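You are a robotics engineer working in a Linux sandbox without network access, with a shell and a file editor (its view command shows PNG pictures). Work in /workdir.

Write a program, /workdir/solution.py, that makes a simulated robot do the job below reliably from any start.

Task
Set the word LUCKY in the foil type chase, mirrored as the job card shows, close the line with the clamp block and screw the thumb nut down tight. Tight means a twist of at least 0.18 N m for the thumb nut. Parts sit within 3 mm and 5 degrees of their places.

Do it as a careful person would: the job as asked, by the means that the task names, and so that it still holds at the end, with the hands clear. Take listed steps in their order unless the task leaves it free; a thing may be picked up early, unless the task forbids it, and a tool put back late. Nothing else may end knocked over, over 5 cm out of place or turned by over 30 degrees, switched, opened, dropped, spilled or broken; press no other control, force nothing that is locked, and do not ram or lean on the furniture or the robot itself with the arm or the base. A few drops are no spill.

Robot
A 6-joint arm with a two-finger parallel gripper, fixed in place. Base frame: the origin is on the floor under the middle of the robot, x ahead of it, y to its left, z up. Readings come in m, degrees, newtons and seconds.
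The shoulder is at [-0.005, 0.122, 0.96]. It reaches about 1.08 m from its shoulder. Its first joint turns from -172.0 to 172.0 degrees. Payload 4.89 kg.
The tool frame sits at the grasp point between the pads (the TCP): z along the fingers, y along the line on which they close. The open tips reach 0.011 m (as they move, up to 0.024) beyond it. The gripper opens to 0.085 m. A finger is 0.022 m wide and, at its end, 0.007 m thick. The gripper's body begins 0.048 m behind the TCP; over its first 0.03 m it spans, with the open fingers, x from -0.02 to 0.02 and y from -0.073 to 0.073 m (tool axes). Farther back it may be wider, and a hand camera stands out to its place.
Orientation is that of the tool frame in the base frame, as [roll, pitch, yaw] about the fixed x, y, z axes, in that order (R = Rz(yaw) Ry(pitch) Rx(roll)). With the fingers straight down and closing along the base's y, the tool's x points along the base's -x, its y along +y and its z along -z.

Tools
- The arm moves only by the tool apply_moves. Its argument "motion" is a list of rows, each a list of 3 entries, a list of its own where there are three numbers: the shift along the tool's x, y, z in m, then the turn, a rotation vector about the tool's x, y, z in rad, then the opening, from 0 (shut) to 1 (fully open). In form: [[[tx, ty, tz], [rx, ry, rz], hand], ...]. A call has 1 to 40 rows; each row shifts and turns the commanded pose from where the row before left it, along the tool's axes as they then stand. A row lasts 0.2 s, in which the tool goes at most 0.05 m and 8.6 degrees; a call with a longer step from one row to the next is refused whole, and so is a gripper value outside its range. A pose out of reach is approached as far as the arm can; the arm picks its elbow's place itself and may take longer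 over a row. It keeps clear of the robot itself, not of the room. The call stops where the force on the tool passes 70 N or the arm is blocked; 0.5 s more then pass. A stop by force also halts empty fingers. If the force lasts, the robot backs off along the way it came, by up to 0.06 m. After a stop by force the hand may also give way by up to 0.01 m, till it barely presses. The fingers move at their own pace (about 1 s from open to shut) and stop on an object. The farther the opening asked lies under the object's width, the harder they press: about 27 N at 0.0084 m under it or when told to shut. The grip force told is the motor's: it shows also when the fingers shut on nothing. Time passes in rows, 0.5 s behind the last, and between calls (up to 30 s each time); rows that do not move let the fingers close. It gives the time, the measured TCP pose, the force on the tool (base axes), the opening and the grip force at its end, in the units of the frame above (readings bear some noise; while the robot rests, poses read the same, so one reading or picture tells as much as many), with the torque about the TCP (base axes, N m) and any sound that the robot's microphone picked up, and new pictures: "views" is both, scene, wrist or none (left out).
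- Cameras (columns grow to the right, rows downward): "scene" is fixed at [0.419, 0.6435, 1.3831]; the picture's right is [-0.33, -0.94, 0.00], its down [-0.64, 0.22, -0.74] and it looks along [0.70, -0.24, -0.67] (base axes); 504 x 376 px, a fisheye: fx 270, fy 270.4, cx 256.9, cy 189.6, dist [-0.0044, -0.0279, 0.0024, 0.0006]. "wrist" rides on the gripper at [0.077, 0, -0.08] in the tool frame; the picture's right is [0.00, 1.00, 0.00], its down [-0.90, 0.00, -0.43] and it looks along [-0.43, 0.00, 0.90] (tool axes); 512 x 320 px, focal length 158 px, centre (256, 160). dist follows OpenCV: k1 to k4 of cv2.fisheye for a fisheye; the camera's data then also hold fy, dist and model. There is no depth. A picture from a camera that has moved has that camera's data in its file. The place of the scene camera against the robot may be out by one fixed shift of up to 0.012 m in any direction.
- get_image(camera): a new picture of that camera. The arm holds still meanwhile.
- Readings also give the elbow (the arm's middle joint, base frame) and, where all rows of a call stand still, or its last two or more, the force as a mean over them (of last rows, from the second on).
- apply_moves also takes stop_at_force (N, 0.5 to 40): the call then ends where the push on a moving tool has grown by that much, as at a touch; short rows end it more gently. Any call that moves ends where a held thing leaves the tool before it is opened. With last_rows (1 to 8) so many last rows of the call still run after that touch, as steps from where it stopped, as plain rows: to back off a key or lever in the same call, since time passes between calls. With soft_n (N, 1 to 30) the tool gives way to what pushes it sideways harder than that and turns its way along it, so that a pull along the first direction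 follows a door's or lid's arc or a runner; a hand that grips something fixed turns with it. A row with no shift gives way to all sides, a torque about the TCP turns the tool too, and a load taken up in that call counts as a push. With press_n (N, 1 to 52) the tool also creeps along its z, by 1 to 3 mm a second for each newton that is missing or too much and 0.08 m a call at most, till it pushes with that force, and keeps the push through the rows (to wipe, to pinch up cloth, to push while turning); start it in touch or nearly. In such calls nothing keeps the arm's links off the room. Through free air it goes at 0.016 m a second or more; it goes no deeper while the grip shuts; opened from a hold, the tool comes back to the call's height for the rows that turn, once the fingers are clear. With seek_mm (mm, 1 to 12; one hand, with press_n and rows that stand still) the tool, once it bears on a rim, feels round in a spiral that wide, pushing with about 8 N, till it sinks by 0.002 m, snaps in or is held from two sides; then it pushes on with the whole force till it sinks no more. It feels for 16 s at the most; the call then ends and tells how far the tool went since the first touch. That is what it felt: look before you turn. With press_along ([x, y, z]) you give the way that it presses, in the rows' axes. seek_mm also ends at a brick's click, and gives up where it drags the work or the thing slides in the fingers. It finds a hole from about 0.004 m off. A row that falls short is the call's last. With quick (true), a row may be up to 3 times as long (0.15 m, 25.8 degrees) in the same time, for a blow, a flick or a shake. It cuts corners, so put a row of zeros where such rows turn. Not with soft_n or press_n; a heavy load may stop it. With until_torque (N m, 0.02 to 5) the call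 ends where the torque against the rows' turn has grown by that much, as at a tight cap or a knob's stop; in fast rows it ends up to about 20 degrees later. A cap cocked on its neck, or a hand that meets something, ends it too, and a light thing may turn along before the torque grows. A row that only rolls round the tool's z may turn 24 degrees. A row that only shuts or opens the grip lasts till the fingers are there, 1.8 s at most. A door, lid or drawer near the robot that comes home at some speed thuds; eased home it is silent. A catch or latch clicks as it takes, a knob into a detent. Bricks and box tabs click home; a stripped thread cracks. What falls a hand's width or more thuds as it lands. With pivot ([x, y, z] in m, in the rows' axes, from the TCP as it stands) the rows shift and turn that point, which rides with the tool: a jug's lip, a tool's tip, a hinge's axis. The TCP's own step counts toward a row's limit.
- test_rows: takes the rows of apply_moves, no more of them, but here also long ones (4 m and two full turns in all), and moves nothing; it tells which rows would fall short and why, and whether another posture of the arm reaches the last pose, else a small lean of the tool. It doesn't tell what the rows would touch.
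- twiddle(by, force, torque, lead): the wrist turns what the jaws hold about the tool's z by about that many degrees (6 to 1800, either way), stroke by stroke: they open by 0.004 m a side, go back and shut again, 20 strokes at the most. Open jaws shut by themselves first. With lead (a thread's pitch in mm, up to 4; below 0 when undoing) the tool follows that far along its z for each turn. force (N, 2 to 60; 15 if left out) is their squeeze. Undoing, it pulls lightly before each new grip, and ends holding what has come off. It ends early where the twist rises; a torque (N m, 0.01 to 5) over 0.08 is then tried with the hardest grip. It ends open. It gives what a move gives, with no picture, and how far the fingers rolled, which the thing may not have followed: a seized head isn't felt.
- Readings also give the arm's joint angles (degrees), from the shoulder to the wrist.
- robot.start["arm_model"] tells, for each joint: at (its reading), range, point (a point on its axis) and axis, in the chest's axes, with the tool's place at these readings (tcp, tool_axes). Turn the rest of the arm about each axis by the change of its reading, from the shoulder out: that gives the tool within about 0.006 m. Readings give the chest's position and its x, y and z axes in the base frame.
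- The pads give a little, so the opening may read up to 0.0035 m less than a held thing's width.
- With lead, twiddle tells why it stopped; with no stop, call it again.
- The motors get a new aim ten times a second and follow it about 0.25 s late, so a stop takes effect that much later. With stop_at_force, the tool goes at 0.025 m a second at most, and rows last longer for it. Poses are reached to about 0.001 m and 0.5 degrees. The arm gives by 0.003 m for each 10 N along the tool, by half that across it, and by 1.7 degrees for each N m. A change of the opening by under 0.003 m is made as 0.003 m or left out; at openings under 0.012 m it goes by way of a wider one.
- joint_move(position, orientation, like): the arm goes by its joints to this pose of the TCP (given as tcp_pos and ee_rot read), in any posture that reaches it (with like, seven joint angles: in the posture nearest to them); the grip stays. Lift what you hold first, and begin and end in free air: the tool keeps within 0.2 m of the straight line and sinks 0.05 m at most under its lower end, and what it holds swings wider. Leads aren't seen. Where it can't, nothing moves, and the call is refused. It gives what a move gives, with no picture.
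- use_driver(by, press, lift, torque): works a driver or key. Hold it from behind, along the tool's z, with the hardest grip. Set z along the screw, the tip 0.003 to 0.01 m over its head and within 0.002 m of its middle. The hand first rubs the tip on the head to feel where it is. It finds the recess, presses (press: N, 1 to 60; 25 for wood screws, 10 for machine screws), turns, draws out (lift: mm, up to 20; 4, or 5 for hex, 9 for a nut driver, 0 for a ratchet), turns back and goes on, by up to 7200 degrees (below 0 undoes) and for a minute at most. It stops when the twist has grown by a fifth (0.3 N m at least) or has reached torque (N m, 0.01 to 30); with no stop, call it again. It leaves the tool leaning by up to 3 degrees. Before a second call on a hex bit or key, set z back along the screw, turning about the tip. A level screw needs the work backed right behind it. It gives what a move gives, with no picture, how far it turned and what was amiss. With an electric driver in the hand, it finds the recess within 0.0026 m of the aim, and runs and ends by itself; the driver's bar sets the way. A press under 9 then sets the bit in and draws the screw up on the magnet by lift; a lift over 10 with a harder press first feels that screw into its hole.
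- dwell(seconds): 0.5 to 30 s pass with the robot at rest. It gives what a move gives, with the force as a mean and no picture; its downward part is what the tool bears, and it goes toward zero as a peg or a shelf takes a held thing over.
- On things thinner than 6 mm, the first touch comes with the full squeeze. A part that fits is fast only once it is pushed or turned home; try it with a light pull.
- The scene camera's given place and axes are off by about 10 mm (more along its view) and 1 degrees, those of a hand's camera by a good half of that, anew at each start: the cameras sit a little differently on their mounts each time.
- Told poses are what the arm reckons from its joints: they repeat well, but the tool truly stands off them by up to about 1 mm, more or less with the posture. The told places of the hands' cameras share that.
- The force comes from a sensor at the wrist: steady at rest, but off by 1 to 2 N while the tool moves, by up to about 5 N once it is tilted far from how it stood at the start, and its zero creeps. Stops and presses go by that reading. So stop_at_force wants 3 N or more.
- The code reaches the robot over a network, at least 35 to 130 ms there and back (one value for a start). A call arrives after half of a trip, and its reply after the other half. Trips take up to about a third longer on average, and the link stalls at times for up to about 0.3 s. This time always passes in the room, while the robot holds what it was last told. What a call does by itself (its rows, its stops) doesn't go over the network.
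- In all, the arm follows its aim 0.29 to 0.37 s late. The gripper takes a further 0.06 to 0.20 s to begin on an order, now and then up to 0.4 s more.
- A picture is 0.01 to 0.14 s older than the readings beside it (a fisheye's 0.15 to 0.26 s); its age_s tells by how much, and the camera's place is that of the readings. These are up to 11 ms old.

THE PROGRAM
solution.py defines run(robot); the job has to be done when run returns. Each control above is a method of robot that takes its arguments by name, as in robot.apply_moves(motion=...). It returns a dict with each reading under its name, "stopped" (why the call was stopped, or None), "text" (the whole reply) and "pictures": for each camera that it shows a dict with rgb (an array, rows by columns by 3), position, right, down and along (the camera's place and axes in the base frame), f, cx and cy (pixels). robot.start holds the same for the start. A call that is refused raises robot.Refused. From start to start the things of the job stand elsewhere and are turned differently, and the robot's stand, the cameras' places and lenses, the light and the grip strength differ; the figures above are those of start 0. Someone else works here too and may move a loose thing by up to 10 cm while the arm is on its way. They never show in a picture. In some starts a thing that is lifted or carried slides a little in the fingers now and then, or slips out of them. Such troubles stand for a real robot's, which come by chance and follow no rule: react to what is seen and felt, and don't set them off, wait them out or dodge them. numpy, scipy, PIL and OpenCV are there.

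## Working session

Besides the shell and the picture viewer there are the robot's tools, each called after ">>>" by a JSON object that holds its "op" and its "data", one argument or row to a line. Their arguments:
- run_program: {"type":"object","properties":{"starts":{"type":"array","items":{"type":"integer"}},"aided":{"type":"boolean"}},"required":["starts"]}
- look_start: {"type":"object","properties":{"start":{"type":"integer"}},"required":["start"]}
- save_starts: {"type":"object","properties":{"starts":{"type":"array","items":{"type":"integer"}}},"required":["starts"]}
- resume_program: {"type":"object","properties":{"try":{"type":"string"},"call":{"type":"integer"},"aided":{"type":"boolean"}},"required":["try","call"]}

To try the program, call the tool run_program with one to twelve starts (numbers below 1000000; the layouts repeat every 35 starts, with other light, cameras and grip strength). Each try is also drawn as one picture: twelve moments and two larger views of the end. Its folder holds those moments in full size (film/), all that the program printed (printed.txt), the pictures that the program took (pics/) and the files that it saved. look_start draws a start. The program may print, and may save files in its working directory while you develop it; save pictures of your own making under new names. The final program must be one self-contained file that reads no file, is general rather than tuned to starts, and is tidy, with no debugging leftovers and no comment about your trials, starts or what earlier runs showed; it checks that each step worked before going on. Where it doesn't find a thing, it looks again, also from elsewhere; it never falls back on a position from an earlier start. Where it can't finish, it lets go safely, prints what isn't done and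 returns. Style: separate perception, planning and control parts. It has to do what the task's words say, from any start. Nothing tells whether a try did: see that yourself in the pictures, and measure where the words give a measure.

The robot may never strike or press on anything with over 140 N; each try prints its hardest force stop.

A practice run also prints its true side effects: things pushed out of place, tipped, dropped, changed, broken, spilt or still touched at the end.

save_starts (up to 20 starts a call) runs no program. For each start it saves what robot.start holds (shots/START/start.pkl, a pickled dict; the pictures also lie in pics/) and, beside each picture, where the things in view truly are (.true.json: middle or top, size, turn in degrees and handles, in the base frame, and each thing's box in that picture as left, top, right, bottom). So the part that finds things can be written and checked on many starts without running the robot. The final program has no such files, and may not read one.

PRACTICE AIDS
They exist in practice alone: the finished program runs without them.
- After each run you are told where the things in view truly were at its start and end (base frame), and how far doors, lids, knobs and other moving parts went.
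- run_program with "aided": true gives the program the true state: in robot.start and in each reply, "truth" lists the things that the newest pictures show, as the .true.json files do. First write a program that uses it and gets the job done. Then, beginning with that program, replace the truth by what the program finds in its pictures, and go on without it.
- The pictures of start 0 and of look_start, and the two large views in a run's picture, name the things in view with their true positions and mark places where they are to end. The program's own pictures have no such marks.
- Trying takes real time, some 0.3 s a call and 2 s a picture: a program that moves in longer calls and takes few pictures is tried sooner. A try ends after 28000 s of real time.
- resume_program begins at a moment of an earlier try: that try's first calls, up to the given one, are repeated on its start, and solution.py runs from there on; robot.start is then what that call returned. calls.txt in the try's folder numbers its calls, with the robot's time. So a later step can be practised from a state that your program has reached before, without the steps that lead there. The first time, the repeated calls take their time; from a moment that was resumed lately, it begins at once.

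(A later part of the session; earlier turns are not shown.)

>>> {"op": "run_program", "data": {
  "starts": [3011,3012,3013,3014,3015,3016,3017,3018,3019,3020,3021,3022]
}}

```text
start 3011: the program ran to its end; ended at 427 s after 158 calls; force stops 0; side effects: none; picture: runs/036_start3011/film.png
truly, at the start (base frame, m): letter y type middle [0.847, 0.144, 0.872], turned -129.0 degrees; letter k type middle [0.967, 0.192, 0.872], turned -129.0 degrees; letter c type middle [0.917, 0.232, 0.872], turned -129.0 degrees; letter u type middle [0.797, 0.184, 0.872], turned -129.0 degrees; letter l type middle [0.897, 0.105, 0.872], turned -129.0 degrees; clamp block middle [0.552, -0.245, 0.859], turned -152.0 degrees; thumb nut middle [0.585, -0.091, 0.858], turned -138.0 degrees; type chase middle [0.693, 0.021, 0.87], turned -135.0 degrees
truly, at the end (base frame, m): letter y type middle [0.743, 0.071, 0.878], turned -135.0 degrees; letter k type middle [0.728, 0.056, 0.878], turned -135.0 degrees; letter c type middle [0.714, 0.042, 0.878], turned -135.0 degrees; letter u type middle [0.7, 0.028, 0.878], turned -135.0 degrees; letter l type middle [0.687, 0.015, 0.878], turned -135.0 degrees; clamp block middle [0.661, -0.011, 0.875], turned -135.0 degrees; thumb nut middle [0.652, -0.02, 0.893], turned 43.0 degrees; type chase middle [0.693, 0.021, 0.87], turned -135.0 degrees; job card middle [0.719, -0.13, 0.875], turned -136.0 degrees; star bow middle [0.912, -0.092, 0.862], turned 45.0 degrees; type board middle [0.882, 0.188, 0.855], turned -129.0 degrees; letter v type middle [0.867, 0.272, 0.872], turned -129.0 degrees; star bow middle [0.976, -0.156, 0.862], turned 45.0 degrees; jewel case lid middle [1.061, -0.028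, 0.889], turned to -0.0 degrees (shut 0.0, open 98.0); jewel case middle [1.061, -0.028, 0.864], turned -135.0 degrees; gift box middle [0.792, -0.297, 0.878], turned -135.0 degrees
truly, parts that move: jewel case lid turns from 0 (shut) to 98 (open) degrees: -0 at the start, -0 to -0 on the way, -0 at the end; ring case lid turns from 0 (shut) to 98 (open) degrees: -0 at the start, -0 to -0 on the way, -0 at the end; ribbon winder reel table turns from 0 (shut) to 360 (open) degrees: 0 at the start, 0 to 0 on the way, 0 at the end
Done: the word is set, the line closed and the nut tight.

start 3012: the program ran to its end; ended at 445 s after 165 calls; force stops 0; side effects: none; picture: runs/036_start3012/film.png
truly, at the start (base frame, m): letter y type middle [0.738, 0.215, 0.872], turned -136.0 degrees; letter k type middle [0.863, 0.246, 0.872], turned -136.0 degrees; letter c type middle [0.819, 0.292, 0.872], turned -136.0 degrees; letter u type middle [0.694, 0.261, 0.872], turned -136.0 degrees; letter l type middle [0.782, 0.168, 0.872], turned -136.0 degrees; clamp block middle [0.414, -0.15, 0.859], turned -88.0 degrees; thumb nut middle [0.562, 0.144, 0.858], turned 173.0 degrees; type chase middle [0.622, 0.092, 0.87], turned -135.0 degrees; job card middle [0.704, -0.019, 0.875], turned -135.0 degrees; gift box middle [0.721, -0.226, 0.878], turned -135.0 degrees; star bow middle [0.841, -0.021, 0.862], turned 45.0 degrees
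truly, at the end (base frame, m): letter y type middle [0.672, 0.142, 0.878], turned -135.0 degrees; letter k type middle [0.657, 0.126, 0.878], turned -135.0 degrees; letter c type middle [0.643, 0.113, 0.878], turned -135.0 degrees; letter u type middle [0.629, 0.099, 0.878], turned -135.0 degrees; letter l type middle [0.616, 0.086, 0.878], turned -135.0 degrees; clamp block middle [0.59, 0.06, 0.875], turned -135.0 degrees; thumb nut middle [0.581, 0.051, 0.893], turned -60.0 degrees; letter t type middle [0.823, 0.207, 0.872], turned -136.0 degrees; type board middle [0.778, 0.253, 0.855], turned -136.0 degrees; type chase middle [0.622, 0.092, 0.87], turned -135.0 degrees; job card middle [0.704, -0.019, 0.875], turned -135.0 degrees; letter v type middle [0.775, 0.338, 0.872], turned -136.0 degrees; star bow middle [0.841, -0.021, 0.862], turned 45.0 degrees; jewel case lid middle [0.99, 0.042, 0.889], turned to -0.0 degrees (shut 0.0, open 98.0); jewel case middle [0.99, 0.042, 0.864], turned -135.0 degrees; star bow middle [0.905, -0.085, 0.862], turned 45.0 degrees
truly, parts that move: ribbon winder reel table turns from 0 (shut) to 360 (open) degrees: 0 at the start, 0 to 0 on the way, 0 at the end; jewel case lid turns from 0 (shut) to 98 (open) degrees: -0 at the start, -0 to -0 on the way, -0 at the end
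Done: the word is set, the line closed and the nut tight.

start 3013: the program ran to its end; ended at 428 s after 155 calls; force stops 0; side effects: none; picture: runs/036_start3013/film.png
truly, at the start (base frame, m): letter y type middle [0.669, -0.122, 0.872], turned -135.0 degrees; letter k type middle [0.794, -0.088, 0.872], turned -135.0 degrees; letter c type middle [0.748, -0.043, 0.872], turned -135.0 degrees; letter u type middle [0.624, -0.078, 0.872], turned -135.0 degrees; letter l type middle [0.715, -0.167, 0.872], turned -135.0 degrees; clamp block middle [0.504, -0.118, 0.859], turned -149.0 degrees; thumb nut middle [0.328, -0.423, 0.858], turned 148.0 degrees; job card middle [0.574, -0.342, 0.875], turned -131.0 degrees; gift box lid middle [0.516, -0.643, 0.86], turned -135.0 degrees; type chase middle [0.516, -0.226, 0.87], turned -135.0 degrees; gift box middle [0.615, -0.544, 0.878], turned -135.0 degrees
truly, at the end (base frame, m): letter y type middle [0.567, -0.176, 0.878], turned -135.0 degrees; letter k type middle [0.551, -0.191, 0.878], turned -135.0 degrees; letter c type middle [0.537, -0.206, 0.878], turned -135.0 degrees; letter u type middle [0.523, -0.219, 0.878], turned -135.0 degrees; letter l type middle [0.51, -0.232, 0.878], turned -135.0 degrees; clamp block middle [0.484, -0.258, 0.875], turned -135.0 degrees; thumb nut middle [0.475, -0.267, 0.893], turned -150.0 degrees; type chase middle [0.516, -0.226, 0.87], turned -135.0 degrees; job card middle [0.574, -0.342, 0.875], turned -131.0 degrees; star bow middle [0.735, -0.339, 0.862], turned 45.0 degrees; type board middle [0.709, -0.083, 0.855], turned -135.0 degrees; gift box middle [0.615, -0.544, 0.878], turned -135.0 degrees; letter t type middle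 [0.754, -0.127, 0.872], turned -135.0 degrees; letter v type middle [0.702, 0.002, 0.872], turned -135.0 degrees; star bow middle [0.799, -0.403, 0.862], turned 45.0 degrees; gift box lid middle [0.516, -0.643, 0.86], turned -135.0 degrees
truly, parts that move: ribbon winder reel table turns from 0 (shut) to 360 (open) degrees: 0 at the start, 0 to 0 on the way, 0 at the end; jewel case lid turns from 0 (shut) to 98 (open) degrees: -0 at the start, -0 to -0 on the way, -0 at the end; ring case lid turns from 0 (shut) to 98 (open) degrees: -0 at the start, -0 to -0 on the way, -0 at the end
Done: the word is set, the line closed and the nut tight.

start 3014: the program ran to its end; ended at 426 s after 158 calls; force stops 0; side effects: none; picture: runs/036_start3014/film.png
truly, at the start (base frame, m): letter y type middle [0.793, 0.116, 0.872], turned -124.0 degrees; letter k type middle [0.909, 0.173, 0.872], turned -124.0 degrees; letter c type middle [0.856, 0.209, 0.872], turned -124.0 degrees; letter u type middle [0.74, 0.151, 0.872], turned -124.0 degrees; letter l type middle [0.846, 0.08, 0.872], turned -124.0 degrees; clamp block middle [0.491, -0.116, 0.859], turned 24.0 degrees; thumb nut middle [0.451, -0.205, 0.858], turned 34.0 degrees; type chase middle [0.622, 0.021, 0.87], turned -135.0 degrees; job card middle [0.697, -0.093, 0.875], turned -133.0 degrees; gift box middle [0.721, -0.297, 0.878], turned -135.0 degrees; star bow middle [0.841, -0.092, 0.862], turned 45.0 degrees; gift box lid middle [0.622, -0.396, 0.86], turned -135.0 degrees
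truly, at the end (base frame, m): letter y type middle [0.673, 0.071, 0.878], turned -135.0 degrees; letter k type middle [0.657, 0.056, 0.878], turned -135.0 degrees; letter c type middle [0.643, 0.042, 0.878], turned -135.0 degrees; letter u type middle [0.629, 0.028, 0.878], turned -135.0 degrees; letter l type middle [0.616, 0.015, 0.878], turned -135.0 degrees; clamp block middle [0.59, -0.011, 0.875], turned -136.0 degrees; thumb nut middle [0.581, -0.02, 0.893], turned -130.0 degrees; type chase middle [0.622, 0.021, 0.87], turned -135.0 degrees; type board middle [0.824, 0.162, 0.855], turned -124.0 degrees; letter t type middle [0.878, 0.126, 0.872], turned -124.0 degrees; letter v type middle [0.802, 0.244, 0.872], turned -124.0 degrees; job card middle [0.697, -0.093, 0.875], turned -133.0 degrees; star bow middle [0.841, -0.092, 0.862], turned 45.0 degrees; jewel case lid middle [0.99, -0.028, 0.889], turned to -0.0 degrees (shut 0.0, open 98.0); jewel case middle [0.99, -0.028, 0.864], turned -135.0 degrees; star bow middle [0.905, -0.156, 0.862], turned 45.0 degrees
truly, parts that move: jewel case lid turns from 0 (shut) to 98 (open) degrees: -0 at the start, -0 to -0 on the way, -0 at the end; ring case lid turns from 0 (shut) to 98 (open) degrees: -0 at the start, -0 to -0 on the way, -0 at the end; ribbon winder reel table turns from 0 (shut) to 360 (open) degrees: 0 at the start, 0 to 0 on the way, 0 at the end
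Done: the word is set, the line closed and the nut tight.

start 3015: the program ran to its end; ended at 521 s after 209 calls; force stops 0; side effects: none; picture: runs/036_start3015/film.png
truly, at the start (base frame, m): letter y type middle [0.569, -0.485, 0.872], turned 172.0 degrees; letter k type middle [0.671, -0.564, 0.872], turned 172.0 degrees; letter c type middle [0.68, -0.501, 0.872], turned 172.0 degrees; letter u type middle [0.578, -0.422, 0.872], turned 172.0 degrees; letter l type middle [0.56, -0.549, 0.872], turned 172.0 degrees; clamp block middle [0.068, -0.411, 0.859], turned 128.0 degrees; thumb nut middle [0.202, -0.477, 0.858], turned -140.0 degrees
truly, at the end (base frame, m): letter y type middle [0.426, -0.475, 0.878], turned -180.0 degrees; letter k type middle [0.405, -0.475, 0.878], turned -180.0 degrees; letter c type middle [0.385, -0.475, 0.878], turned -180.0 degrees; letter u type middle [0.365, -0.475, 0.878], turned -180.0 degrees; letter l type middle [0.346, -0.475, 0.878], turned -180.0 degrees; clamp block middle [0.309, -0.475, 0.875], turned -180.0 degrees; thumb nut middle [0.297, -0.475, 0.893], turned -75.0 degrees; type chase middle [0.355, -0.475, 0.87], turned 180.0 degrees; job card middle [0.253, -0.605, 0.875], turned -177.0 degrees; star bow middle [0.43, -0.71, 0.862], turned 0.0 degrees; gift box middle [0.2, -0.77, 0.878], turned 180.0 degrees; letter t type middle [0.616, -0.556, 0.872], turned 172.0 degrees; type board middle [0.624, -0.493, 0.855], turned 172.0 degrees; star bow middle [0.43, -0.8, 0.862], turned 0.0 degrees; gift box lid middle [0.06, -0.77, 0.86], turned 180.0 degrees; letter v type middle [0.689, -0.437, 0.872], turned 172.0 degrees
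truly, parts that move: jewel case lid turns from 0 (shut) to 98 (open) degrees: -0 at the start, -0 to -0 on the way, -0 at the end; ring case lid turns from 0 (shut) to 98 (open) degrees: -0 at the start, -0 to -0 on the way, -0 at the end; ribbon winder reel table turns from 0 (shut) to 360 (open) degrees: 0 at the start, 0 to 0 on the way, 0 at the end
Done: the word is set, the line closed and the nut tight.

start 3016: the program ran to its end; ended at 463 s after 168 calls; force stops 0; side effects: none; picture: runs/036_start3016/film.png
truly, at the start (base frame, m): letter y type middle [0.806, 0.262, 0.872], turned -146.0 degrees; letter k type middle [0.935, 0.271, 0.872], turned -146.0 degrees; letter c type middle [0.899, 0.324, 0.872], turned -146.0 degrees; letter u type middle [0.77, 0.315, 0.872], turned -146.0 degrees; letter l type middle [0.842, 0.209, 0.872], turned -146.0 degrees; clamp block middle [0.581, -0.099, 0.859], turned 107.0 degrees; thumb nut middle [0.485, 0.005, 0.858], turned 167.0 degrees; gift box middle [0.757, -0.191, 0.878], turned -135.0 degrees; gift box lid middle [0.658, -0.29, 0.86], turned -135.0 degrees; job card middle [0.739, 0.026, 0.875], turned -131.0 degrees; type chase middle [0.658, 0.127, 0.87], turned -135.0 degrees; star bow middle [0.877, 0.014, 0.862], turned 45.0 degrees; ribbon winder reel table middle [0.47, -0.477, 0.87], turned to 0.0 degrees (shut 0.0, open 360.0)
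truly, at the end (base frame, m): letter y type middle [0.708, 0.177, 0.878], turned -135.0 degrees; letter k type middle [0.693, 0.162, 0.878], turned -135.0 degrees; letter c type middle [0.678, 0.148, 0.878], turned -135.0 degrees; letter u type middle [0.665, 0.134, 0.878], turned -135.0 degrees; letter l type middle [0.651, 0.121, 0.878], turned -135.0 degrees; clamp block middle [0.625, 0.095, 0.875], turned -135.0 degrees; thumb nut middle [0.616, 0.086, 0.893], turned 38.0 degrees; type chase middle [0.657, 0.127, 0.87], turned -135.0 degrees; letter t type middle [0.888, 0.24, 0.872], turned -146.0 degrees; type board middle [0.852, 0.293, 0.855], turned -146.0 degrees; job card middle [0.739, 0.026, 0.875], turned -131.0 degrees; letter v type middle [0.863, 0.377, 0.872], turned -146.0 degrees; star bow middle [0.877, 0.014, 0.862], turned 45.0 degrees; jewel case lid middle [1.025, 0.078, 0.889], turned to -0.0 degrees (shut 0.0, open 98.0); jewel case middle [1.025, 0.078, 0.864], turned -135.0 degrees; star bow middle [0.94, -0.049, 0.862], turned 45.0 degrees
truly, parts that move: ribbon winder reel table turns from 0 (shut) to 360 (open) degrees: 0 at the start, 0 to 0 on the way, 0 at the end; jewel case lid turns from 0 (shut) to 98 (open) degrees: -0 at the start, -0 to -0 on the way, -0 at the end; ring case lid turns from 0 (shut) to 98 (open) degrees: -0 at the start, -0 to -0 on the way, -0 at the end
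Done: the word is set, the line closed and the nut tight.

start 3017: the program ran to its end; ended at 476 s after 182 calls; force stops 0; side effects: none; picture: runs/036_start3017/film.png
truly, at the start (base frame, m): letter y type middle [0.782, 0.202, 0.872], turned -146.0 degrees; letter k type middle [0.911, 0.21, 0.872], turned -146.0 degrees; letter c type middle [0.875, 0.264, 0.872], turned -146.0 degrees; letter u type middle [0.746, 0.255, 0.872], turned -146.0 degrees; letter l type middle [0.817, 0.148, 0.872], turned -146.0 degrees; clamp block middle [0.393, -0.092, 0.859], turned 48.0 degrees; thumb nut middle [0.469, 0.05, 0.858], turned 175.0 degrees; gift box lid middle [0.622, -0.325, 0.86], turned -135.0 degrees; gift box middle [0.721, -0.226, 0.878], turned -135.0 degrees; job card middle [0.679, -0.01, 0.875], turned -134.0 degrees; ribbon winder reel table middle [0.435, -0.513, 0.87], turned to 0.0 degrees (shut 0.0, open 360.0)
truly, at the end (base frame, m): letter y type middle [0.672, 0.142, 0.878], turned -135.0 degrees; letter k type middle [0.657, 0.127, 0.878], turned -135.0 degrees; letter c type middle [0.643, 0.113, 0.878], turned -135.0 degrees; letter u type middle [0.629, 0.099, 0.878], turned -135.0 degrees; letter l type middle [0.616, 0.086, 0.878], turned -135.0 degrees; clamp block middle [0.59, 0.06, 0.875], turned -135.0 degrees; thumb nut middle [0.58, 0.051, 0.893], turned -120.0 degrees; type chase middle [0.622, 0.092, 0.87], turned -135.0 degrees; letter t type middle [0.864, 0.179, 0.872], turned -146.0 degrees; type board middle [0.828, 0.233, 0.855], turned -146.0 degrees; job card middle [0.679, -0.01, 0.875], turned -134.0 degrees; letter v type middle [0.84, 0.317, 0.872], turned -146.0 degrees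; star bow middle [0.841, -0.021, 0.862], turned 45.0 degrees; jewel case lid middle [0.99, 0.042, 0.889], turned to -0.0 degrees (shut 0.0, open 98.0); jewel case middle [0.99, 0.042, 0.864], turned -135.0 degrees; star bow middle [0.905, -0.085, 0.862], turned 45.0 degrees
truly, parts that move: ribbon winder reel table turns from 0 (shut) to 360 (open) degrees: 0 at the start, 0 to 0 on the way, 0 at the end; jewel case lid turns from 0 (shut) to 98 (open) degrees: -0 at the start, -0 to -0 on the way, -0 at the end; ring case lid turns from 0 (shut) to 98 (open) degrees: -0 at the start, -0 to -0 on the way, -0 at the end
Done: the word is set, the line closed and the nut tight.

start 3018: the program ran to its end; ended at 416 s after 160 calls; force stops 0; side effects: none; picture: runs/036_start3018/film.png
truly, at the start (base frame, m): letter y type middle [0.657, -0.462, 0.872], turned 178.0 degrees; letter k type middle [0.767, -0.53, 0.872], turned 178.0 degrees; letter c type middle [0.769, -0.466, 0.872], turned 178.0 degrees; letter u type middle [0.659, -0.398, 0.872], turned 178.0 degrees; letter l type middle [0.655, -0.526, 0.872], turned 178.0 degrees; clamp block middle [0.247, -0.626, 0.859], turned -95.0 degrees; thumb nut middle [0.279, -0.452, 0.858], turned 15.0 degrees; letter v type middle [0.771, -0.402, 0.872], turned 178.0 degrees; type chase middle [0.455, -0.475, 0.87], turned 180.0 degrees; type board middle [0.713, -0.464, 0.855], turned 178.0 degrees; letter t type middle [0.711, -0.528, 0.872], turned 178.0 degrees
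truly, at the end (base frame, m): letter y type middle [0.526, -0.475, 0.878], turned 180.0 degrees; letter k type middle [0.505, -0.475, 0.878], turned 180.0 degrees; letter c type middle [0.485, -0.475, 0.878], turned 180.0 degrees; letter u type middle [0.465, -0.475, 0.878], turned 180.0 degrees; letter l type middle [0.446, -0.475, 0.878], turned 180.0 degrees; clamp block middle [0.409, -0.475, 0.875], turned 180.0 degrees; thumb nut middle [0.397, -0.475, 0.893], turned -47.0 degrees; type chase middle [0.455, -0.475, 0.87], turned 180.0 degrees; job card middle [0.47, -0.595, 0.875], turned -177.0 degrees; star bow middle [0.53, -0.71, 0.862], turned 0.0 degrees; gift box middle [0.3, -0.77, 0.878], turned 180.0 degrees; letter t type middle [0.711, -0.528, 0.872], turned 178.0 degrees; type board middle [0.713, -0.464, 0.855], turned 178.0 degrees; star bow middle [0.53, -0.8, 0.862], turned 0.0 degrees; gift box lid middle [0.16, -0.77, 0.86], turned 180.0 degrees; jewel case lid middle [0.68, -0.77, 0.889], turned to -0.0 degrees (shut 0.0, open 98.0)
truly, parts that move: jewel case lid turns from 0 (shut) to 98 (open) degrees: -0 at the start, -0 to -0 on the way, -0 at the end; ring case lid turns from 0 (shut) to 98 (open) degrees: -0 at the start, -0 to -0 on the way, -0 at the end; ribbon winder reel table turns from 0 (shut) to 360 (open) degrees: 0 at the start, 0 to 0 on the way, 0 at the end
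Done: the word is set, the line closed and the nut tight.

start 3019: the program ran to its end; ended at 397 s after 152 calls; force stops 0; side effects: none; picture: runs/036_start3019/film.png
truly, at the start (base frame, m): letter y type middle [0.873, 0.111, 0.872], turned -128.0 degrees; letter k type middle [0.992, 0.16, 0.872], turned -128.0 degrees; letter c type middle [0.942, 0.199, 0.872], turned -128.0 degrees; letter u type middle [0.823, 0.151, 0.872], turned -128.0 degrees; letter l type middle [0.923, 0.072, 0.872], turned -128.0 degrees; clamp block middle [0.595, -0.109, 0.859], turned -147.0 degrees; thumb nut middle [0.67, 0.033, 0.858], turned -40.0 degrees; letter v type middle [0.892, 0.239, 0.872], turned -128.0 degrees; type chase middle [0.728, -0.014, 0.87], turned -135.0 degrees; type board middle [0.908, 0.155, 0.855], turned -128.0 degrees
truly, at the end (base frame, m): letter y type middle [0.779, 0.036, 0.878], turned -135.0 degrees; letter k type middle [0.763, 0.021, 0.878], turned -135.0 degrees; letter c type middle [0.749, 0.006, 0.878], turned -135.0 degrees; letter u type middle [0.736, -0.007, 0.878], turned -135.0 degrees; letter l type middle [0.722, -0.02, 0.878], turned -135.0 degrees; clamp block middle [0.696, -0.046, 0.875], turned -135.0 degrees; thumb nut middle [0.687, -0.055, 0.893], turned 161.0 degrees; type chase middle [0.728, -0.014, 0.87], turned -135.0 degrees; job card middle [0.811, -0.091, 0.875], turned -135.0 degrees; star bow middle [0.948, -0.127, 0.862], turned 45.0 degrees; gift box middle [0.827, -0.332, 0.878], turned -135.0 degrees; type board middle [0.908, 0.155, 0.855], turned -128.0 degrees; letter t type middle [0.958, 0.116, 0.872], turned -128.0 degrees; star bow middle [1.011,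 -0.191, 0.862], turned 45.0 degrees; letter v type middle [0.892, 0.239, 0.872], turned -128.0 degrees; gift box lid middle [0.728, -0.431, 0.86], turned -135.0 degrees
truly, parts that move: jewel case lid turns from 0 (shut) to 98 (open) degrees: -0 at the start, -0 to -0 on the way, -0 at the end; ring case lid turns from 0 (shut) to 98 (open) degrees: -0 at the start, -0 to -0 on the way, -0 at the end
Done: the word is set, the line closed and the nut tight.

start 3020: the program ran to its end; ended at 469 s after 186 calls; force stops 0; side effects: none; picture: runs/036_start3020/film.png
truly, at the start (base frame, m): letter y type middle [0.796, 0.23, 0.872], turned -136.0 degrees; letter k type middle [0.921, 0.262, 0.872], turned -136.0 degrees; letter c type middle [0.876, 0.308, 0.872], turned -136.0 degrees; letter u type middle [0.751, 0.275, 0.872], turned -136.0 degrees; letter l type middle [0.841, 0.184, 0.872], turned -136.0 degrees; clamp block middle [0.636, 0.235, 0.859], turned 180.0 degrees; thumb nut middle [0.546, 0.04, 0.858], turned -102.0 degrees; job card middle [0.723, 0.012, 0.875], turned -132.0 degrees; gift box middle [0.757, -0.191, 0.878], turned -135.0 degrees; gift box lid middle [0.658, -0.29, 0.86], turned -135.0 degrees; type chase middle [0.658, 0.127, 0.87], turned -135.0 degrees; star bow middle [0.877, 0.014, 0.862], turned 45.0 degrees; star bow middle [0.94, -0.049, 0.862], turned 45.0 degrees
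truly, at the end (base frame, m): letter y type middle [0.708, 0.177, 0.878], turned -135.0 degrees; letter k type middle [0.693, 0.162, 0.878], turned -135.0 degrees; letter c type middle [0.679, 0.148, 0.878], turned -135.0 degrees; letter u type middle [0.665, 0.135, 0.878], turned -135.0 degrees; letter l type middle [0.652, 0.122, 0.878], turned -135.0 degrees; clamp block middle [0.625, 0.095, 0.875], turned -135.0 degrees; thumb nut middle [0.616, 0.086, 0.893], turned -91.0 degrees; letter t type middle [0.881, 0.223, 0.872], turned -136.0 degrees; type board middle [0.836, 0.269, 0.855], turned -136.0 degrees; type chase middle [0.658, 0.128, 0.87], turned -135.0 degrees; letter v type middle [0.832, 0.354, 0.872], turned -136.0 degrees; job card middle [0.723, 0.012, 0.875], turned -132.0 degrees; star bow middle [0.877, 0.014, 0.862], turned 45.0 degrees; jewel case lid middle [1.025, 0.078, 0.889], turned to -0.0 degrees (shut 0.0, open 98.0); jewel case middle [1.025, 0.078, 0.864], turned -135.0 degrees; star bow middle [0.94, -0.049, 0.862], turned 45.0 degrees
truly, parts that move: ribbon winder reel table turns from 0 (shut) to 360 (open) degrees: 0 at the start, 0 to 0 on the way, 0 at the end; jewel case lid turns from 0 (shut) to 98 (open) degrees: -0 at the start, -0 to -0 on the way, -0 at the end; ring case lid turns from 0 (shut) to 98 (open) degrees: -0 at the start, -0 to -0 on the way, -0 at the end
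Done: the word is set, the line closed and the nut tight.

start 3021: the program ran to its end; ended at 458 s after 178 calls; force stops 0; side effects: none; picture: runs/036_start3021/film.png
truly, at the start (base frame, m): letter y type middle [0.858, 0.147, 0.872], turned -135.0 degrees; letter k type middle [0.982, 0.182, 0.872], turned -135.0 degrees; letter c type middle [0.937, 0.227, 0.872], turned -135.0 degrees; letter u type middle [0.813, 0.192, 0.872], turned -135.0 degrees; clamp block middle [0.572, -0.004, 0.859], turned -113.0 degrees; thumb nut middle [0.619, -0.185, 0.858], turned -89.0 degrees; ribbon reel middle [0.318, -0.46, 0.864], turned 82.0 degrees; ribbon winder reel table middle [0.541, -0.548, 0.87], turned to 0.0 degrees (shut 0.0, open 360.0); gift box lid middle [0.728, -0.361, 0.86], turned -135.0 degrees
truly, at the end (base frame, m): letter y type middle [0.779, 0.107, 0.878], turned -135.0 degrees; letter k type middle [0.763, 0.091, 0.878], turned -135.0 degrees; letter c type middle [0.749, 0.077, 0.878], turned -135.0 degrees; letter u type middle [0.735, 0.064, 0.878], turned -135.0 degrees; letter l type middle [0.722, 0.051, 0.878], turned -135.0 degrees; clamp block middle [0.695, 0.025, 0.875], turned -135.0 degrees; thumb nut middle [0.686, 0.016, 0.893], turned -58.0 degrees; letter t type middle [0.943, 0.142, 0.872], turned -135.0 degrees; type board middle [0.898, 0.187, 0.855], turned -135.0 degrees; type chase middle [0.728, 0.057, 0.87], turned -135.0 degrees; letter v type middle [0.891, 0.272, 0.872], turned -135.0 degrees; job card middle [0.803, -0.046, 0.875], turned -135.0 degrees; star bow middle [0.948, -0.057, 0.862], turned 45.0 degrees; jewel case lid middle [1.096, 0.007, 0.889], turned to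 -0.0 degrees (shut 0.0, open 98.0); jewel case middle [1.096, 0.007, 0.864], turned -135.0 degrees; star bow middle [1.011, -0.12, 0.862], turned 45.0 degrees
truly, parts that move: ribbon winder reel table turns from 0 (shut) to 360 (open) degrees: 0 at the start, 0 to 0 on the way, 0 at the end; jewel case lid turns from 0 (shut) to 98 (open) degrees: -0 at the start, -0 to -0 on the way, -0 at the end
Done: the word is set, the line closed and the nut tight.

start 3022: the program ran to its end; ended at 442 s after 159 calls; force stops 0; side effects: none; picture: runs/036_start3022/film.png
truly, at the start (base frame, m): letter y type middle [0.786, 0.155, 0.872], turned -145.0 degrees; letter k type middle [0.914, 0.167, 0.872], turned -145.0 degrees; letter c type middle [0.877, 0.219, 0.872], turned -145.0 degrees; letter u type middle [0.749, 0.207, 0.872], turned -145.0 degrees; letter l type middle [0.823, 0.102, 0.872], turned -145.0 degrees; clamp block middle [0.558, 0.069, 0.859], turned 29.0 degrees; thumb nut middle [0.525, -0.161, 0.858], turned 180.0 degrees; type chase middle [0.622, 0.021, 0.87], turned -135.0 degrees; job card middle [0.699, -0.075, 0.875], turned -132.0 degrees; type board middle [0.832, 0.187, 0.855], turned -145.0 degrees; letter t type middle [0.869, 0.135, 0.872], turned -145.0 degrees
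truly, at the end (base frame, m): letter y type middle [0.673, 0.071, 0.878], turned -135.0 degrees; letter k type middle [0.657, 0.056, 0.878], turned -135.0 degrees; letter c type middle [0.643, 0.042, 0.878], turned -135.0 degrees; letter u type middle [0.63, 0.028, 0.878], turned -135.0 degrees; letter l type middle [0.616, 0.015, 0.878], turned -135.0 degrees; clamp block middle [0.59, -0.011, 0.875], turned -135.0 degrees; thumb nut middle [0.581, -0.02, 0.893], turned -21.0 degrees; type chase middle [0.622, 0.021, 0.87], turned -135.0 degrees; letter t type middle [0.869, 0.135, 0.872], turned -145.0 degrees; type board middle [0.832, 0.187, 0.855], turned -145.0 degrees; job card middle [0.699, -0.075, 0.875], turned -132.0 degrees; star bow middle [0.841, -0.092, 0.862], turned 45.0 degrees; letter v type middle [0.84, 0.272, 0.872], turned -145.0 degrees; jewel case lid middle [0.99, -0.028, 0.889], turned to -0.0 degrees (shut 0.0, open 98.0); jewel case middle [0.99, -0.028, 0.864], turned -135.0 degrees; star bow middle [0.905, -0.156, 0.862], turned 45.0 degrees
truly, parts that move: jewel case lid turns from 0 (shut) to 98 (open) degrees: -0 at the start, -0 to -0 on the way, -0 at the end; ring case lid turns from 0 (shut) to 98 (open) degrees: -0 at the start, -0 to -0 on the way, -0 at the end
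Done: the word is set, the line closed and the nut tight.
```

```bash
cd /workdir && sed -n 420,900p solution.py
```

```text
def cylinder_sides(eye, x, radius, z0, z1):
    across = unit(np.cross(Z, eye - x * X)) * radius
    return np.vstack([line(x * X + z0 * Z + side, x * X + z1 * Z + side, 2 * MM)
                      for side in (across, -across)])


def box_outline(size):
    half = np.array(size) / 2

    def outline(eye):
        edges = []
        for along, i, j in ((0, 1, 2), (1, 0, 2), (2, 0, 1)):
            for si, sj in ((1, 1), (1, -1), (-1, 1), (-1, -1)):
                if si * eye[i] > half[i] or sj * eye[j] > half[j]:
                    middle, reach = np.zeros(3), np.eye(3)[along] * half[along]
                    middle[[i, j]] = si * half[i], sj * half[j]
                    edges.append(line(middle - reach, middle + reach, 2 * MM))
        return np.vstack(edges)
    return outline


def cylinder_outline(eye, radius, z0, z1, count):
    rims = [circle(z * Z, radius, count) for z in (z0, z1)]
    return np.vstack([rim[end_in_sight | (rim[:, :2] @ eye[:2] > radius ** 2)]
                      for rim, end_in_sight in zip(rims, (eye[2] < z0, eye[2] > z1))]
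                     + [cylinder_sides(eye, 0, radius, z0, z1)])


def nut_outline(eye):
    radius, top = NUT.half[0] - 0.5 * MM, NUT.half[2] - 0.3 * MM
    waist = top - KNURL_HEIGHT
    hub = cylinder_outline(eye, HUB_RADIUS, -NUT.half[2], waist, 20)
    if eye[2] > waist:
        sight = hub[:, :3] + (eye - hub[:, :3]) * (waist - hub[:, 2:3]) / (eye[2] - hub[:, 2:3])
        hub = hub[np.linalg.norm(sight[:, :2], axis=1) > radius + MM]
    return np.vstack([cylinder_outline(eye, radius, waist, top, 40), hub])


def stud_outline(eye):
    return np.vstack([circle((STUD_X, 0, STUD_Z), STUD_RADIUS, 8),
                      cylinder_sides(eye, STUD_X, STUD_RADIUS, WALL_Z - 4 * MM, STUD_Z)])


PLATE_EDGES = rectangle(-94.3 * MM, 94.3 * MM, 36.8 * MM, 15.3 * MM, 5 * MM)
FRAME_EDGES = np.vstack([rectangle(-91 * MM, 85 * MM, 22.1 * MM, WALL_Z, 5 * MM),
                         rectangle(HEAD_X - 0.2 * MM, FOOT_X, CHANNEL_Y, WALL_Z, 5 * MM)])
BOLT_EDGES = np.vstack([circle((x * MM, y * MM, FLOOR_Z), 2.7 * MM, 8)
                        for x in (-70, 0, 70) for y in (-30, 30)])


def chase_outline(eye):
    low = np.vstack([PLATE_EDGES, BOLT_EDGES])
    sight = low[:, :3] + (eye - low[:, :3]) * (WALL_Z - low[:, 2:3]) / (eye[2] - low[:, 2:3])
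    behind_frame = (np.abs(sight[:, 0] + 3 * MM) < 89 * MM) & (np.abs(sight[:, 1]) < 23 * MM)
    return np.vstack([low[~behind_frame], FRAME_EDGES])


def outline_of(part):
    if part.whole is not NUT:
        return box_outline(part.size)
    axes = turn(Y, part.tipped)
    return lambda eye: nut_outline(eye @ axes) @ np.kron(np.eye(2), axes.T)


def trace_edges(view, outline, pose, reach):
    """For each edge point in sight: the edge found near it, its normal, offset and contrast."""
    edges = outline(pose.to_local(view.camera.p))
    pixels = view.project(pose.to_world(edges[:, :3]))
    ahead = view.project(pose.to_world(edges[:, :3] + 0.1 * MM * edges[:, 3:])) - pixels
    normals = ahead[:, ::-1] * (-1, 1) / (np.linalg.norm(ahead, axis=1, keepdims=True) + 1e-12)
    seen = view.is_clear(pixels + normals) & view.is_clear(pixels - normals)
    points, pixels, normals = edges[seen, :3], pixels[seen], normals[seen]
    steps = np.arange(-reach - 0.5, reach + 0.51, 0.25)
    profiles = sample(view.rgb, pixels[:, None] + normals[:, None] * steps[:, None])
    slopes, steps = np.linalg.norm(profiles[:, 4:] - profiles[:, :-4], axis=-1), steps[2:-2]
    peak = np.argmax(slopes * (1 - 0.4 * (steps / reach) ** 2), axis=1)
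    contrast = slopes[np.arange(len(peak)), peak]
    weights = np.clip(slopes - 0.6 * contrast[:, None], 1e-9, None)
    weights *= np.abs(steps - steps[peak, None]) < 1.1
    offsets = weights @ steps / weights.sum(1)
    return points, pixels + normals * offsets[:, None], normals, offsets, contrast


def support(view, outline, pose):
    """The share of the outline that the picture bears out; 0 if little of it is in sight."""
    points, _, _, offsets, contrast = trace_edges(view, outline, pose, 2.0)
    if len(points) < 0.25 * len(outline(pose.to_local(view.camera.p))):
        return 0.0
    return float(np.mean(np.exp(-(offsets / 0.9) ** 2) * np.clip(contrast / 14 - 0.4, 0, 1)))


# A fit's freedoms: 0 to 2 shift a thing along its x, y and z, 3 to 5 turn it about them.
ON_BENCH, LEVEL = (0, 1, 5), (0, 1, 2, 5)
STEP_SCALE = np.array([MM] * 3 + [0.02] * 3)


def free_step(free, values):
    step = np.zeros(6)
    step[list(free)] = values
    return step * STEP_SCALE


def fit_outline(views, outline, pose, free=ON_BENCH, reaches=(4, 3, 2, 1.5, 1.5)):
    """Moves the pose until the outline lies on the edges in the pictures."""
    def misfit(values):
        moved = pose.nudged(free_step(free, values))
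        return np.concatenate([0.2 * values] + [
            np.sum((view.project(moved.to_world(points)) - found) * normals, axis=1)
            * np.clip(contrast / 20 - 0.3, 0, 1)
            for view, (points, found, normals, _, contrast) in zip(views, traces)])

    for reach in reaches:
        traces = [trace_edges(view, outline, pose, reach) for view in views]
        fit = least_squares(misfit, np.zeros(len(free)), loss='cauchy', f_scale=reach / 4,
                            max_nfev=12)
        pose = pose.nudged(free_step(free, fit.x))
    return pose


def edge_field(view, plane):
    """Edge strength (0 to 1) on the grid, with twice the edge's direction as its phase."""
    def slopes(image):
        return (cv2.Sobel(image, -1, 1, 0) + 1j * cv2.Sobel(image, -1, 0, 1)) / 8

    power = np.sum(np.abs(slopes(view.tones)) ** 2, axis=2)
    strength = power / (power + 0.04 ** 2) * cv2.erode(view.clear, None)
    squares = np.sum(slopes(view.rectify(view.tones, plane, cv2.INTER_CUBIC)) ** 2, axis=2)
    strength = view.rectify(strength.astype('f4'), plane) * view.is_steep(plane, 58)
    return -squares / (np.abs(squares) + 1e-12) * strength


def peaks(scores, count, spacing):
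    """The highest few cells of a score map that lie well apart."""
    scores, found = scores.copy(), []
    for _ in range(count):
        _, _, _, (col, row) = cv2.minMaxLoc(scores)
        found.append((row, col))
        cv2.circle(scores, (col, row), int(spacing), -9.0, -1)
    return found


def scan_outline(view, level_edges, base_z, yaws, centre, radius, count, step=2 * MM):
    """Rough poses at which sets of level edges match the picture best."""
    size = int(max(np.linalg.norm(edges[:, :2], axis=1).max() for edges in level_edges) / step) + 2
    scores = 0
    for edges in level_edges:
        plane = plane_grid(centre, base_z + edges[0, 2], radius, step)
        field = edge_field(view, plane)
        real, imag = (cv2.GaussianBlur(component.astype('f4'), (0, 0), 0.6)
                      for component in (field.real, field.imag))
        layers = []
        for yaw in yaws:
            spin = np.exp(1j * np.radians(yaw))
            spots = (edges[:, 0] + 1j * edges[:, 1]) * spin / step + size * (1 + 1j)
            kernel = np.zeros((2 * size + 1,) * 2, np.complex64)
            np.add.at(kernel, (spots.imag.round().astype(int), spots.real.round().astype(int)),
                      ((edges[:, 3] + 1j * edges[:, 4]) * spin) ** 2)
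            layers.append(cv2.filter2D(real, -1, kernel.real.copy())
                          + cv2.filter2D(imag, -1, kernel.imag.copy()))
        scores = scores + np.array(layers)
    return [upright((*plane[row, col, :2], base_z), yaws[np.argmax(scores[:, row, col])])
            for row, col in peaks(scores.max(0), count, 0.015 / step)]



# ======================================================================== perception: letters

@lru_cache(maxsize=None)
def letter_face(letter, step, margin):
    """A grid of points on the type's top, and how far each lies outside the ink."""
    half = TYPES[letter].half
    x, y = (np.arange(-n, n + 1) * step for n in ((half[:2] - margin) // step))
    points = np.dstack([*np.meshgrid(x, y), np.full((len(y), len(x)), half[2] - 0.2 * MM)])
    outside = np.full(points.shape[:2], 1.0)
    for stroke in FONT[letter][1]:
        corners = np.array(stroke) * MM
        for a, b in zip(corners, corners[1:]):
            along, offsets = unit(b - a), points[..., :2] - (a + b) / 2
            past_end = np.abs(offsets @ along) - np.linalg.norm(b - a) / 2 - 0.9 * MM
            beside = np.abs(offsets @ (-along[1], along[0])) - 1.6 * MM
            outside = np.minimum(outside, np.maximum(past_end, beside))
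    return points, outside


def ink(outside, view, point):
    """The letter as blurred as the view shows it at that point."""
    pixel = np.linalg.norm(point - view.camera.p) / view.f
    return 1 / (1 + np.exp(outside / (0.4 * pixel)))


def standardised(values):
    return (values - values.mean()) / (values.std() + 1e-6)


class Glyph:
    """Compares a type's letter with what one view shows near a pose."""

    def __init__(self, view, part, pose):
        points, outside = letter_face(part.letter, 0.7 * MM, 0.6 * MM)
        sight = points - pose.to_local(view.camera.p)
        behind = points[..., :2] - sight[..., :2] * RELIEF / sight[..., 2:]
        seen = np.all(np.abs(behind) < part.half[:2] - 0.9 * MM, axis=2) & (sight[..., 2] < 0)
        seen &= view.is_clear(view.project(pose.to_world(points)))
        self.view, self.points, self.enough = view, points[seen], seen.mean() > 0.55
        self.expected = standardised(ink(outside[seen], view, pose.p)) if self.enough else None

    def misfit(self, pose):
        shades = sample(self.view.rgb[..., 1], self.view.project(pose.to_world(self.points)))
        return (standardised(shades) - self.expected) / np.sqrt(2 * len(shades))

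    def match(self, pose):
        return float(1 - np.sum(self.misfit(pose) ** 2)) if self.enough else 0.0


def fit_letter(views, part, pose, free=ON_BENCH):
    """Moves the pose until the letter lies on the one in the pictures."""
    def moved(values):
        return pose.nudged(free_step(free, values - 1))

    def misfit(values):
        return np.concatenate([0.003 * (values - 1)]
                              + [glyph.misfit(moved(values)) for glyph in glyphs if glyph.enough])

    glyphs = [Glyph(view, part, pose) for view in views]
    return moved(least_squares(misfit, np.ones(len(free)), diff_step=0.1, xtol=1e-3, max_nfev=25).x)


def scan_letter(view, part, centre, radius, count, step=1.2 * MM):
    """Rough poses, at the height of the centre, at which the letter matches best."""
    points, outside = letter_face(part.letter, step, 1.5 * MM)
    template = ink(outside, view, centre).astype('f4')
    grid = plane_grid((0, 0), points[0, 0, 2], radius, step)
    found = []
    for yaw in np.arange(0, 90, 11.25):
        frame = upright(centre, yaw)
        plane = frame.to_world(grid)
        image = view.rectify(view.rgb[..., 1], plane)
        usable = view.rectify(view.clear, plane, cv2.INTER_NEAREST) * view.is_steep(plane, 58)
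        for quarter in range(4):
            turned = np.rot90(template, -quarter).copy()
            scores = cv2.matchTemplate(image, turned, cv2.TM_CCOEFF_NORMED)
            rows, cols = (n // 2 for n in turned.shape)
            scores *= cv2.erode(usable, np.ones((9, 9)))[rows:-rows, cols:-cols]
            found += [(scores[row, col], upright((*plane[row + rows, col + cols, :2], centre[2]),
                                                 yaw + 90 * quarter))
                      for row, col in peaks(scores, 2, 0.015 / step)]
    poses = []
    for _, pose in sorted(found, key=lambda entry: -entry[0]):
        if all(apart(pose.p, other.p) > 0.012 for other in poses):
            poses.append(pose)
    return poses[:count]


# ======================================================================== perception: silhouettes
# The nut on its rim shows few edges, but stands out as a patch of brass.

AROUND = circle((0, 0, 0), 1, 24)[:, :2]


class Silhouette:
    """Compares a part's extent all round with that of the brass in one view near a pose."""

    def __init__(self, view, part, pose):
        facing_eye = Rotation.align_vectors([view.camera.p - pose.p], [Z])[0].as_matrix()
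        self.screen = Pose(pose.p, facing_eye)
        self.eye = self.screen.to_local(view.camera.p)
        self.points = np.vstack([outline_of(part)(eye)[:, :3] for eye in (X, -X)])
        gleam = unit((unit(pose.to_local(view.camera.p)) + Z) * (0, 1, 1))
        self.matt = self.points @ gleam < 0.62 * np.linalg.norm(self.points[:, 1:], axis=1)
        grid = plane_grid((0, 0), 0, 21 * MM, 0.7 * MM)
        grid = grid[np.linalg.norm(grid, axis=2) < 21 * MM]
        pixels = view.project(self.screen.to_world(grid))
        clear = view.is_clear(pixels)
        shades = sample(view.brassiness, pixels) * clear
        patch = grid[shades > max(0.3, 0.4 * np.percentile(shades, 92)), :2]
        self.enough = len(patch) > 0.06 * len(grid) and clear.mean() > 0.6
        self.extent = (patch @ AROUND.T).max(0, initial=-1)

    def misfit(self, pose):
        points = self.screen.to_local(pose.to_world(self.points))
        extents = points[:, :2] * self.eye[2] / (self.eye[2] - points[:, 2:]) @ AROUND.T - 0.5 * MM
        least, most = extents[self.matt].max(0), extents.max(0)
        return (0.9 * np.clip(self.extent, least, most) + 0.1 * most - self.extent) / (1.3 * MM)

    def match(self, pose):
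        return float(np.mean(1 / (1 + self.misfit(pose) ** 2))) if self.enough else 0.0


def fit_silhouette(views, part, pose, free=ON_BENCH):
    """Moves the pose until the part covers the brass in the pictures."""
    def misfit(values):
        moved = pose.nudged(free_step(free, values))
        return np.concatenate([0.05 * values] + [one.misfit(moved) for one in shapes if one.enough])

    for _ in range(2):
        shapes = [Silhouette(view, part, pose) for view in views]
        fit = least_squares(misfit, np.zeros(len(free)), loss='cauchy', x_scale=5, max_nfev=20)
        pose = pose.nudged(free_step(free, fit.x))
    return pose


def scan_silhouette(view, part, centre, radius, count, step=2 * MM):
    """Poses, at the height of the centre, over the patches of brass that are of the part's size."""
    plane = plane_grid(centre, centre[2], radius, step)
    brass = view.rectify((view.brassiness > 0.3) * view.clear.astype('f4'), plane)
    near, far = (cv2.GaussianBlur(brass, (0, 0), size * MM / step) for size in (8, 20))
    found = []
    for cell in peaks((near - far) * view.is_steep(plane, 58), count, 0.03 / step):
        poses = [fit_silhouette([view], part, upright(plane[cell], yaw))
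                 for yaw in range(0, 360, 60)]
        found.append(max(poses, key=lambda pose: Silhouette(view, part, pose).match(pose)))
    return found


# ======================================================================== perception: the things

def bench_middle(view):
    """The middle of the wood in sight that the arm can reach."""
    plane = plane_grid((0, 0), view.mount.bench_z, 0.9, 0.02)
    wood = view.rectify(view.wood & view.clear, plane, cv2.INTER_NEAREST) > 0
    wood &= view.is_steep(plane, 65) & (np.linalg.norm(plane[..., :2], axis=2) < 0.9)
    return plane[wood].mean(0) if wood.any() else view.hand.p


def chase_score(view, pose):
    """Its edges have to show, and it has to be a thing of metal that lies on wood."""
    around = view.share(view.wood, pose.to_world(rectangle(-0.11, 0.11, 0.052, 0)[:, :3]))
    within = view.share(view.wood, pose.to_world(rectangle(-0.088, 0.088, 0.03, FLOOR_Z)[:, :3]))
    return support(view, chase_outline, pose) * min(1, around / 0.35) * min(1, 1.25 * (1 - within))


def spot_chase(view, centre, radius):
    """The pose in one picture that looks most like the chase, and its score."""
    rough = scan_outline(view, [PLATE_EDGES, FRAME_EDGES], view.mount.bench_z,
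                         np.arange(0, 180, 4.0), centre, radius, 4, 2.2 * MM)
    free = ON_BENCH if view.mount.known else LEVEL
    poses = [fit_outline([view], chase_outline, pose, free) for pose in rough]
    best = max(poses, key=lambda pose: chase_score(view, pose))
    return upright((*best.p[:2], view.mount.bench_z), best.yaw), chase_score(view, best)


def settle_chase(views, pose):
    """Fits the chase either way round, and keeps the way that also shows the stud."""
    def score(pose):
        return np.mean([support(view, chase_outline, pose) + 0.5 * support(view, stud_outline, pose)
                        for view in views])

    poses = [fit_outline(views, chase_outline, pose @ upright((0, 0, 0), yaw)) for yaw in (0, 180)]
    return max(poses, key=score)


def learn_wood(mount, views, chase):
    """Takes the wood's hue from round the chase, so that the floor is never taken for it."""
    ring = chase.to_world(rectangle(-0.11, 0.12, 0.05, 0)[:, :3])
    tones = np.vstack([view.seen(view.tones, ring) for view in views])
    mount.wood_warmth, mount.warmth_spread = float(np.median(tones[:, 1])), 0.12


def refine(views, part, pose, free=ON_BENCH):
    if part.letter:
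        return fit_letter(views, part, pose, free)
    if part.on_rim:
        return fit_silhouette(views, part, pose, free)
    return fit_outline(views, outline_of(part), pose, free)


def likeness(view, part, pose):
    """How well the picture bears the part out at this pose: about 1 if it is there, else near 0."""
    if part.letter:
        return (Glyph(view, part, pose).match(pose) - 0.55) / 0.4
    if part.on_rim:
        return (Silhouette(view, part, pose).match(pose) - 0.35) / 0.5
    top = pose.to_world(plane_grid((0, 0), 1, 0.6, 0.15).reshape(-1, 3) * part.half)
    light, warm, red = view.seen(view.tints, top).T
    if len(light) < 0.4 * len(top):
        return 0.0
    if part.whole is BLOCK:
        colour = np.mean((light < -0.35) & (warm < np.where(light < -1.5, 0.3, 0.05)))
    elif part is NUT:
        colour = np.mean((warm > -0.25) & (red < 0.45) & (np.abs(light - np.median(light)) < 0.25))
    else:
        gleam = (light > 0.03) & (warm > -0.25)
        colour = min(1.0, 1.25 * np.mean(gleam | (view.seen(view.brass, top, order=0) > 0)))
    return colour * (support(view, outline_of(part), pose) - 0.2) / 0.6


def mean_likeness(views, part, pose):
    return float(np.mean([likeness(view, part, pose) for view in views]))


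def scan_part(view, part, centre, radius, count):
    """Rough poses of a part whose middle is at the height of the centre."""
    if part.letter:
        return scan_letter(view, part, centre, radius, count)
    if part.on_rim:
        return scan_silhouette(view, part, centre, radius, count)
    edges = outline_of(part)(10 * Z)
    edges = edges[np.abs(edges[:, 5]) < 0.8]
    edges[:, 2] = np.median(edges[:, 2])
    yaws = [0.0] if part.is_round else np.arange(0, 180, 7.5)
    return scan_outline(view, [edges], centre[2], yaws, centre, radius, 2 * count, 1.5 * MM)


@dataclass
class Sighting:
    form: Part
    pose: Pose
    score: float
    tip_yaws: tuple = ()        # fallen: the ways, in its own frame, that are to be turned upward


def is_sunk_in(chase, form, pose):
    """Whether a part at this pose would be inside the chase's metal: then it is a likeness only."""
    points = box_corners(4.5 * MM - form.half, form.half - 4.5 * MM)
    points = np.vstack([points * (share, 1, 1) for share in (1, 0.3)])
    x, y, z = chase.to_local(pose.to_world(points * (0.7 if form.whole is NUT else 1))).T
    in_plate = (np.abs(x) < 94 * MM) & (np.abs(y) < 36 * MM) & (z < FLOOR_Z)
    in_wall = (np.abs(x) < 85 * MM) & (np.abs(np.abs(y) - 18 * MM) < 4 * MM) & (z < WALL_Z)
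    return bool(np.any(in_plate | in_wall))


def sightings(view, forms, centre, radius, chase, count=3):
    """The likeliest few sightings of a part around a place, the best first."""
    found = []
    for form in forms:
        for ground in (0, 13 * MM, 26 * MM):
            middle = np.array([*centre[:2], view.mount.bench_z + ground + form.half[2]])
            for rough in scan_part(view, form, middle, radius, count):
                pose = refine([view], form, rough)
                if not is_sunk_in(chase, form, pose):
                    found.append(Sighting(form, pose, likeness(view, form, pose)))
    best = []
    for sighting in sorted(found, key=lambda sighting: -sighting.score):
        if all(angle_between(sighting.pose.p - view.camera.p, other.pose.p - view.camera.p) > 3
               for other in best):
            best.append(sighting)
    return best[:count]


def likeliest(found, place, reach):
    """The best credible sighting within reach of a place, or None; one right there goes first."""
    def merit(sighting):
        distance = apart(sighting.pose.p, place)
        return sighting.score - 3 * distance + 0.5 * (distance < 0.025)

    return max((one for one in found if one.score > 0.3 and apart(one.pose.p, place) < reach),
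               key=merit, default=None)


def read_letter(view, pose):
    """The type whose letter best explains the picture at this place."""
    def score(part):
        rough = scan_letter(view, part, pose.p, 0.02, 1)[0]
        return likeness(view, part, fit_letter([view], part, rough))

    return max(TYPES.values(), key=score)


def has_brass_sides(views, part, pose):
    """A real type has; one that is printed on the job card has not."""
    shares = [0]
    for normal in (X, -X, Y, -Y):
        side = np.array([normal * part.half + np.cross(Z, normal) * along * MM + height * MM * Z
                         for along in (-5, 0, 5) for height in (0, 2, 4)])
        shares += [view.share(view.brass, pose.to_world(side)) for view in views
                   if unit(pose.to_local(view.camera.p)) @ normal > 0.15]
    return max(shares) > 0.5


def solve_pose(views, form, rough):
    """Fits a form to several views: level if that will do, else leaning on something."""
    def scored(pose):
        return Sighting(form, pose, mean_likeness(views, form, pose))

    level, bench_z = refine(views, form, rough, LEVEL), views[0].mount.bench_z
    clearance = level.p[2] - form.half[2] - bench_z
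    if clearance < 3 * MM:
        level = refine(views, form, level.shifted(-clearance * Z))
    best = scored(level)
```

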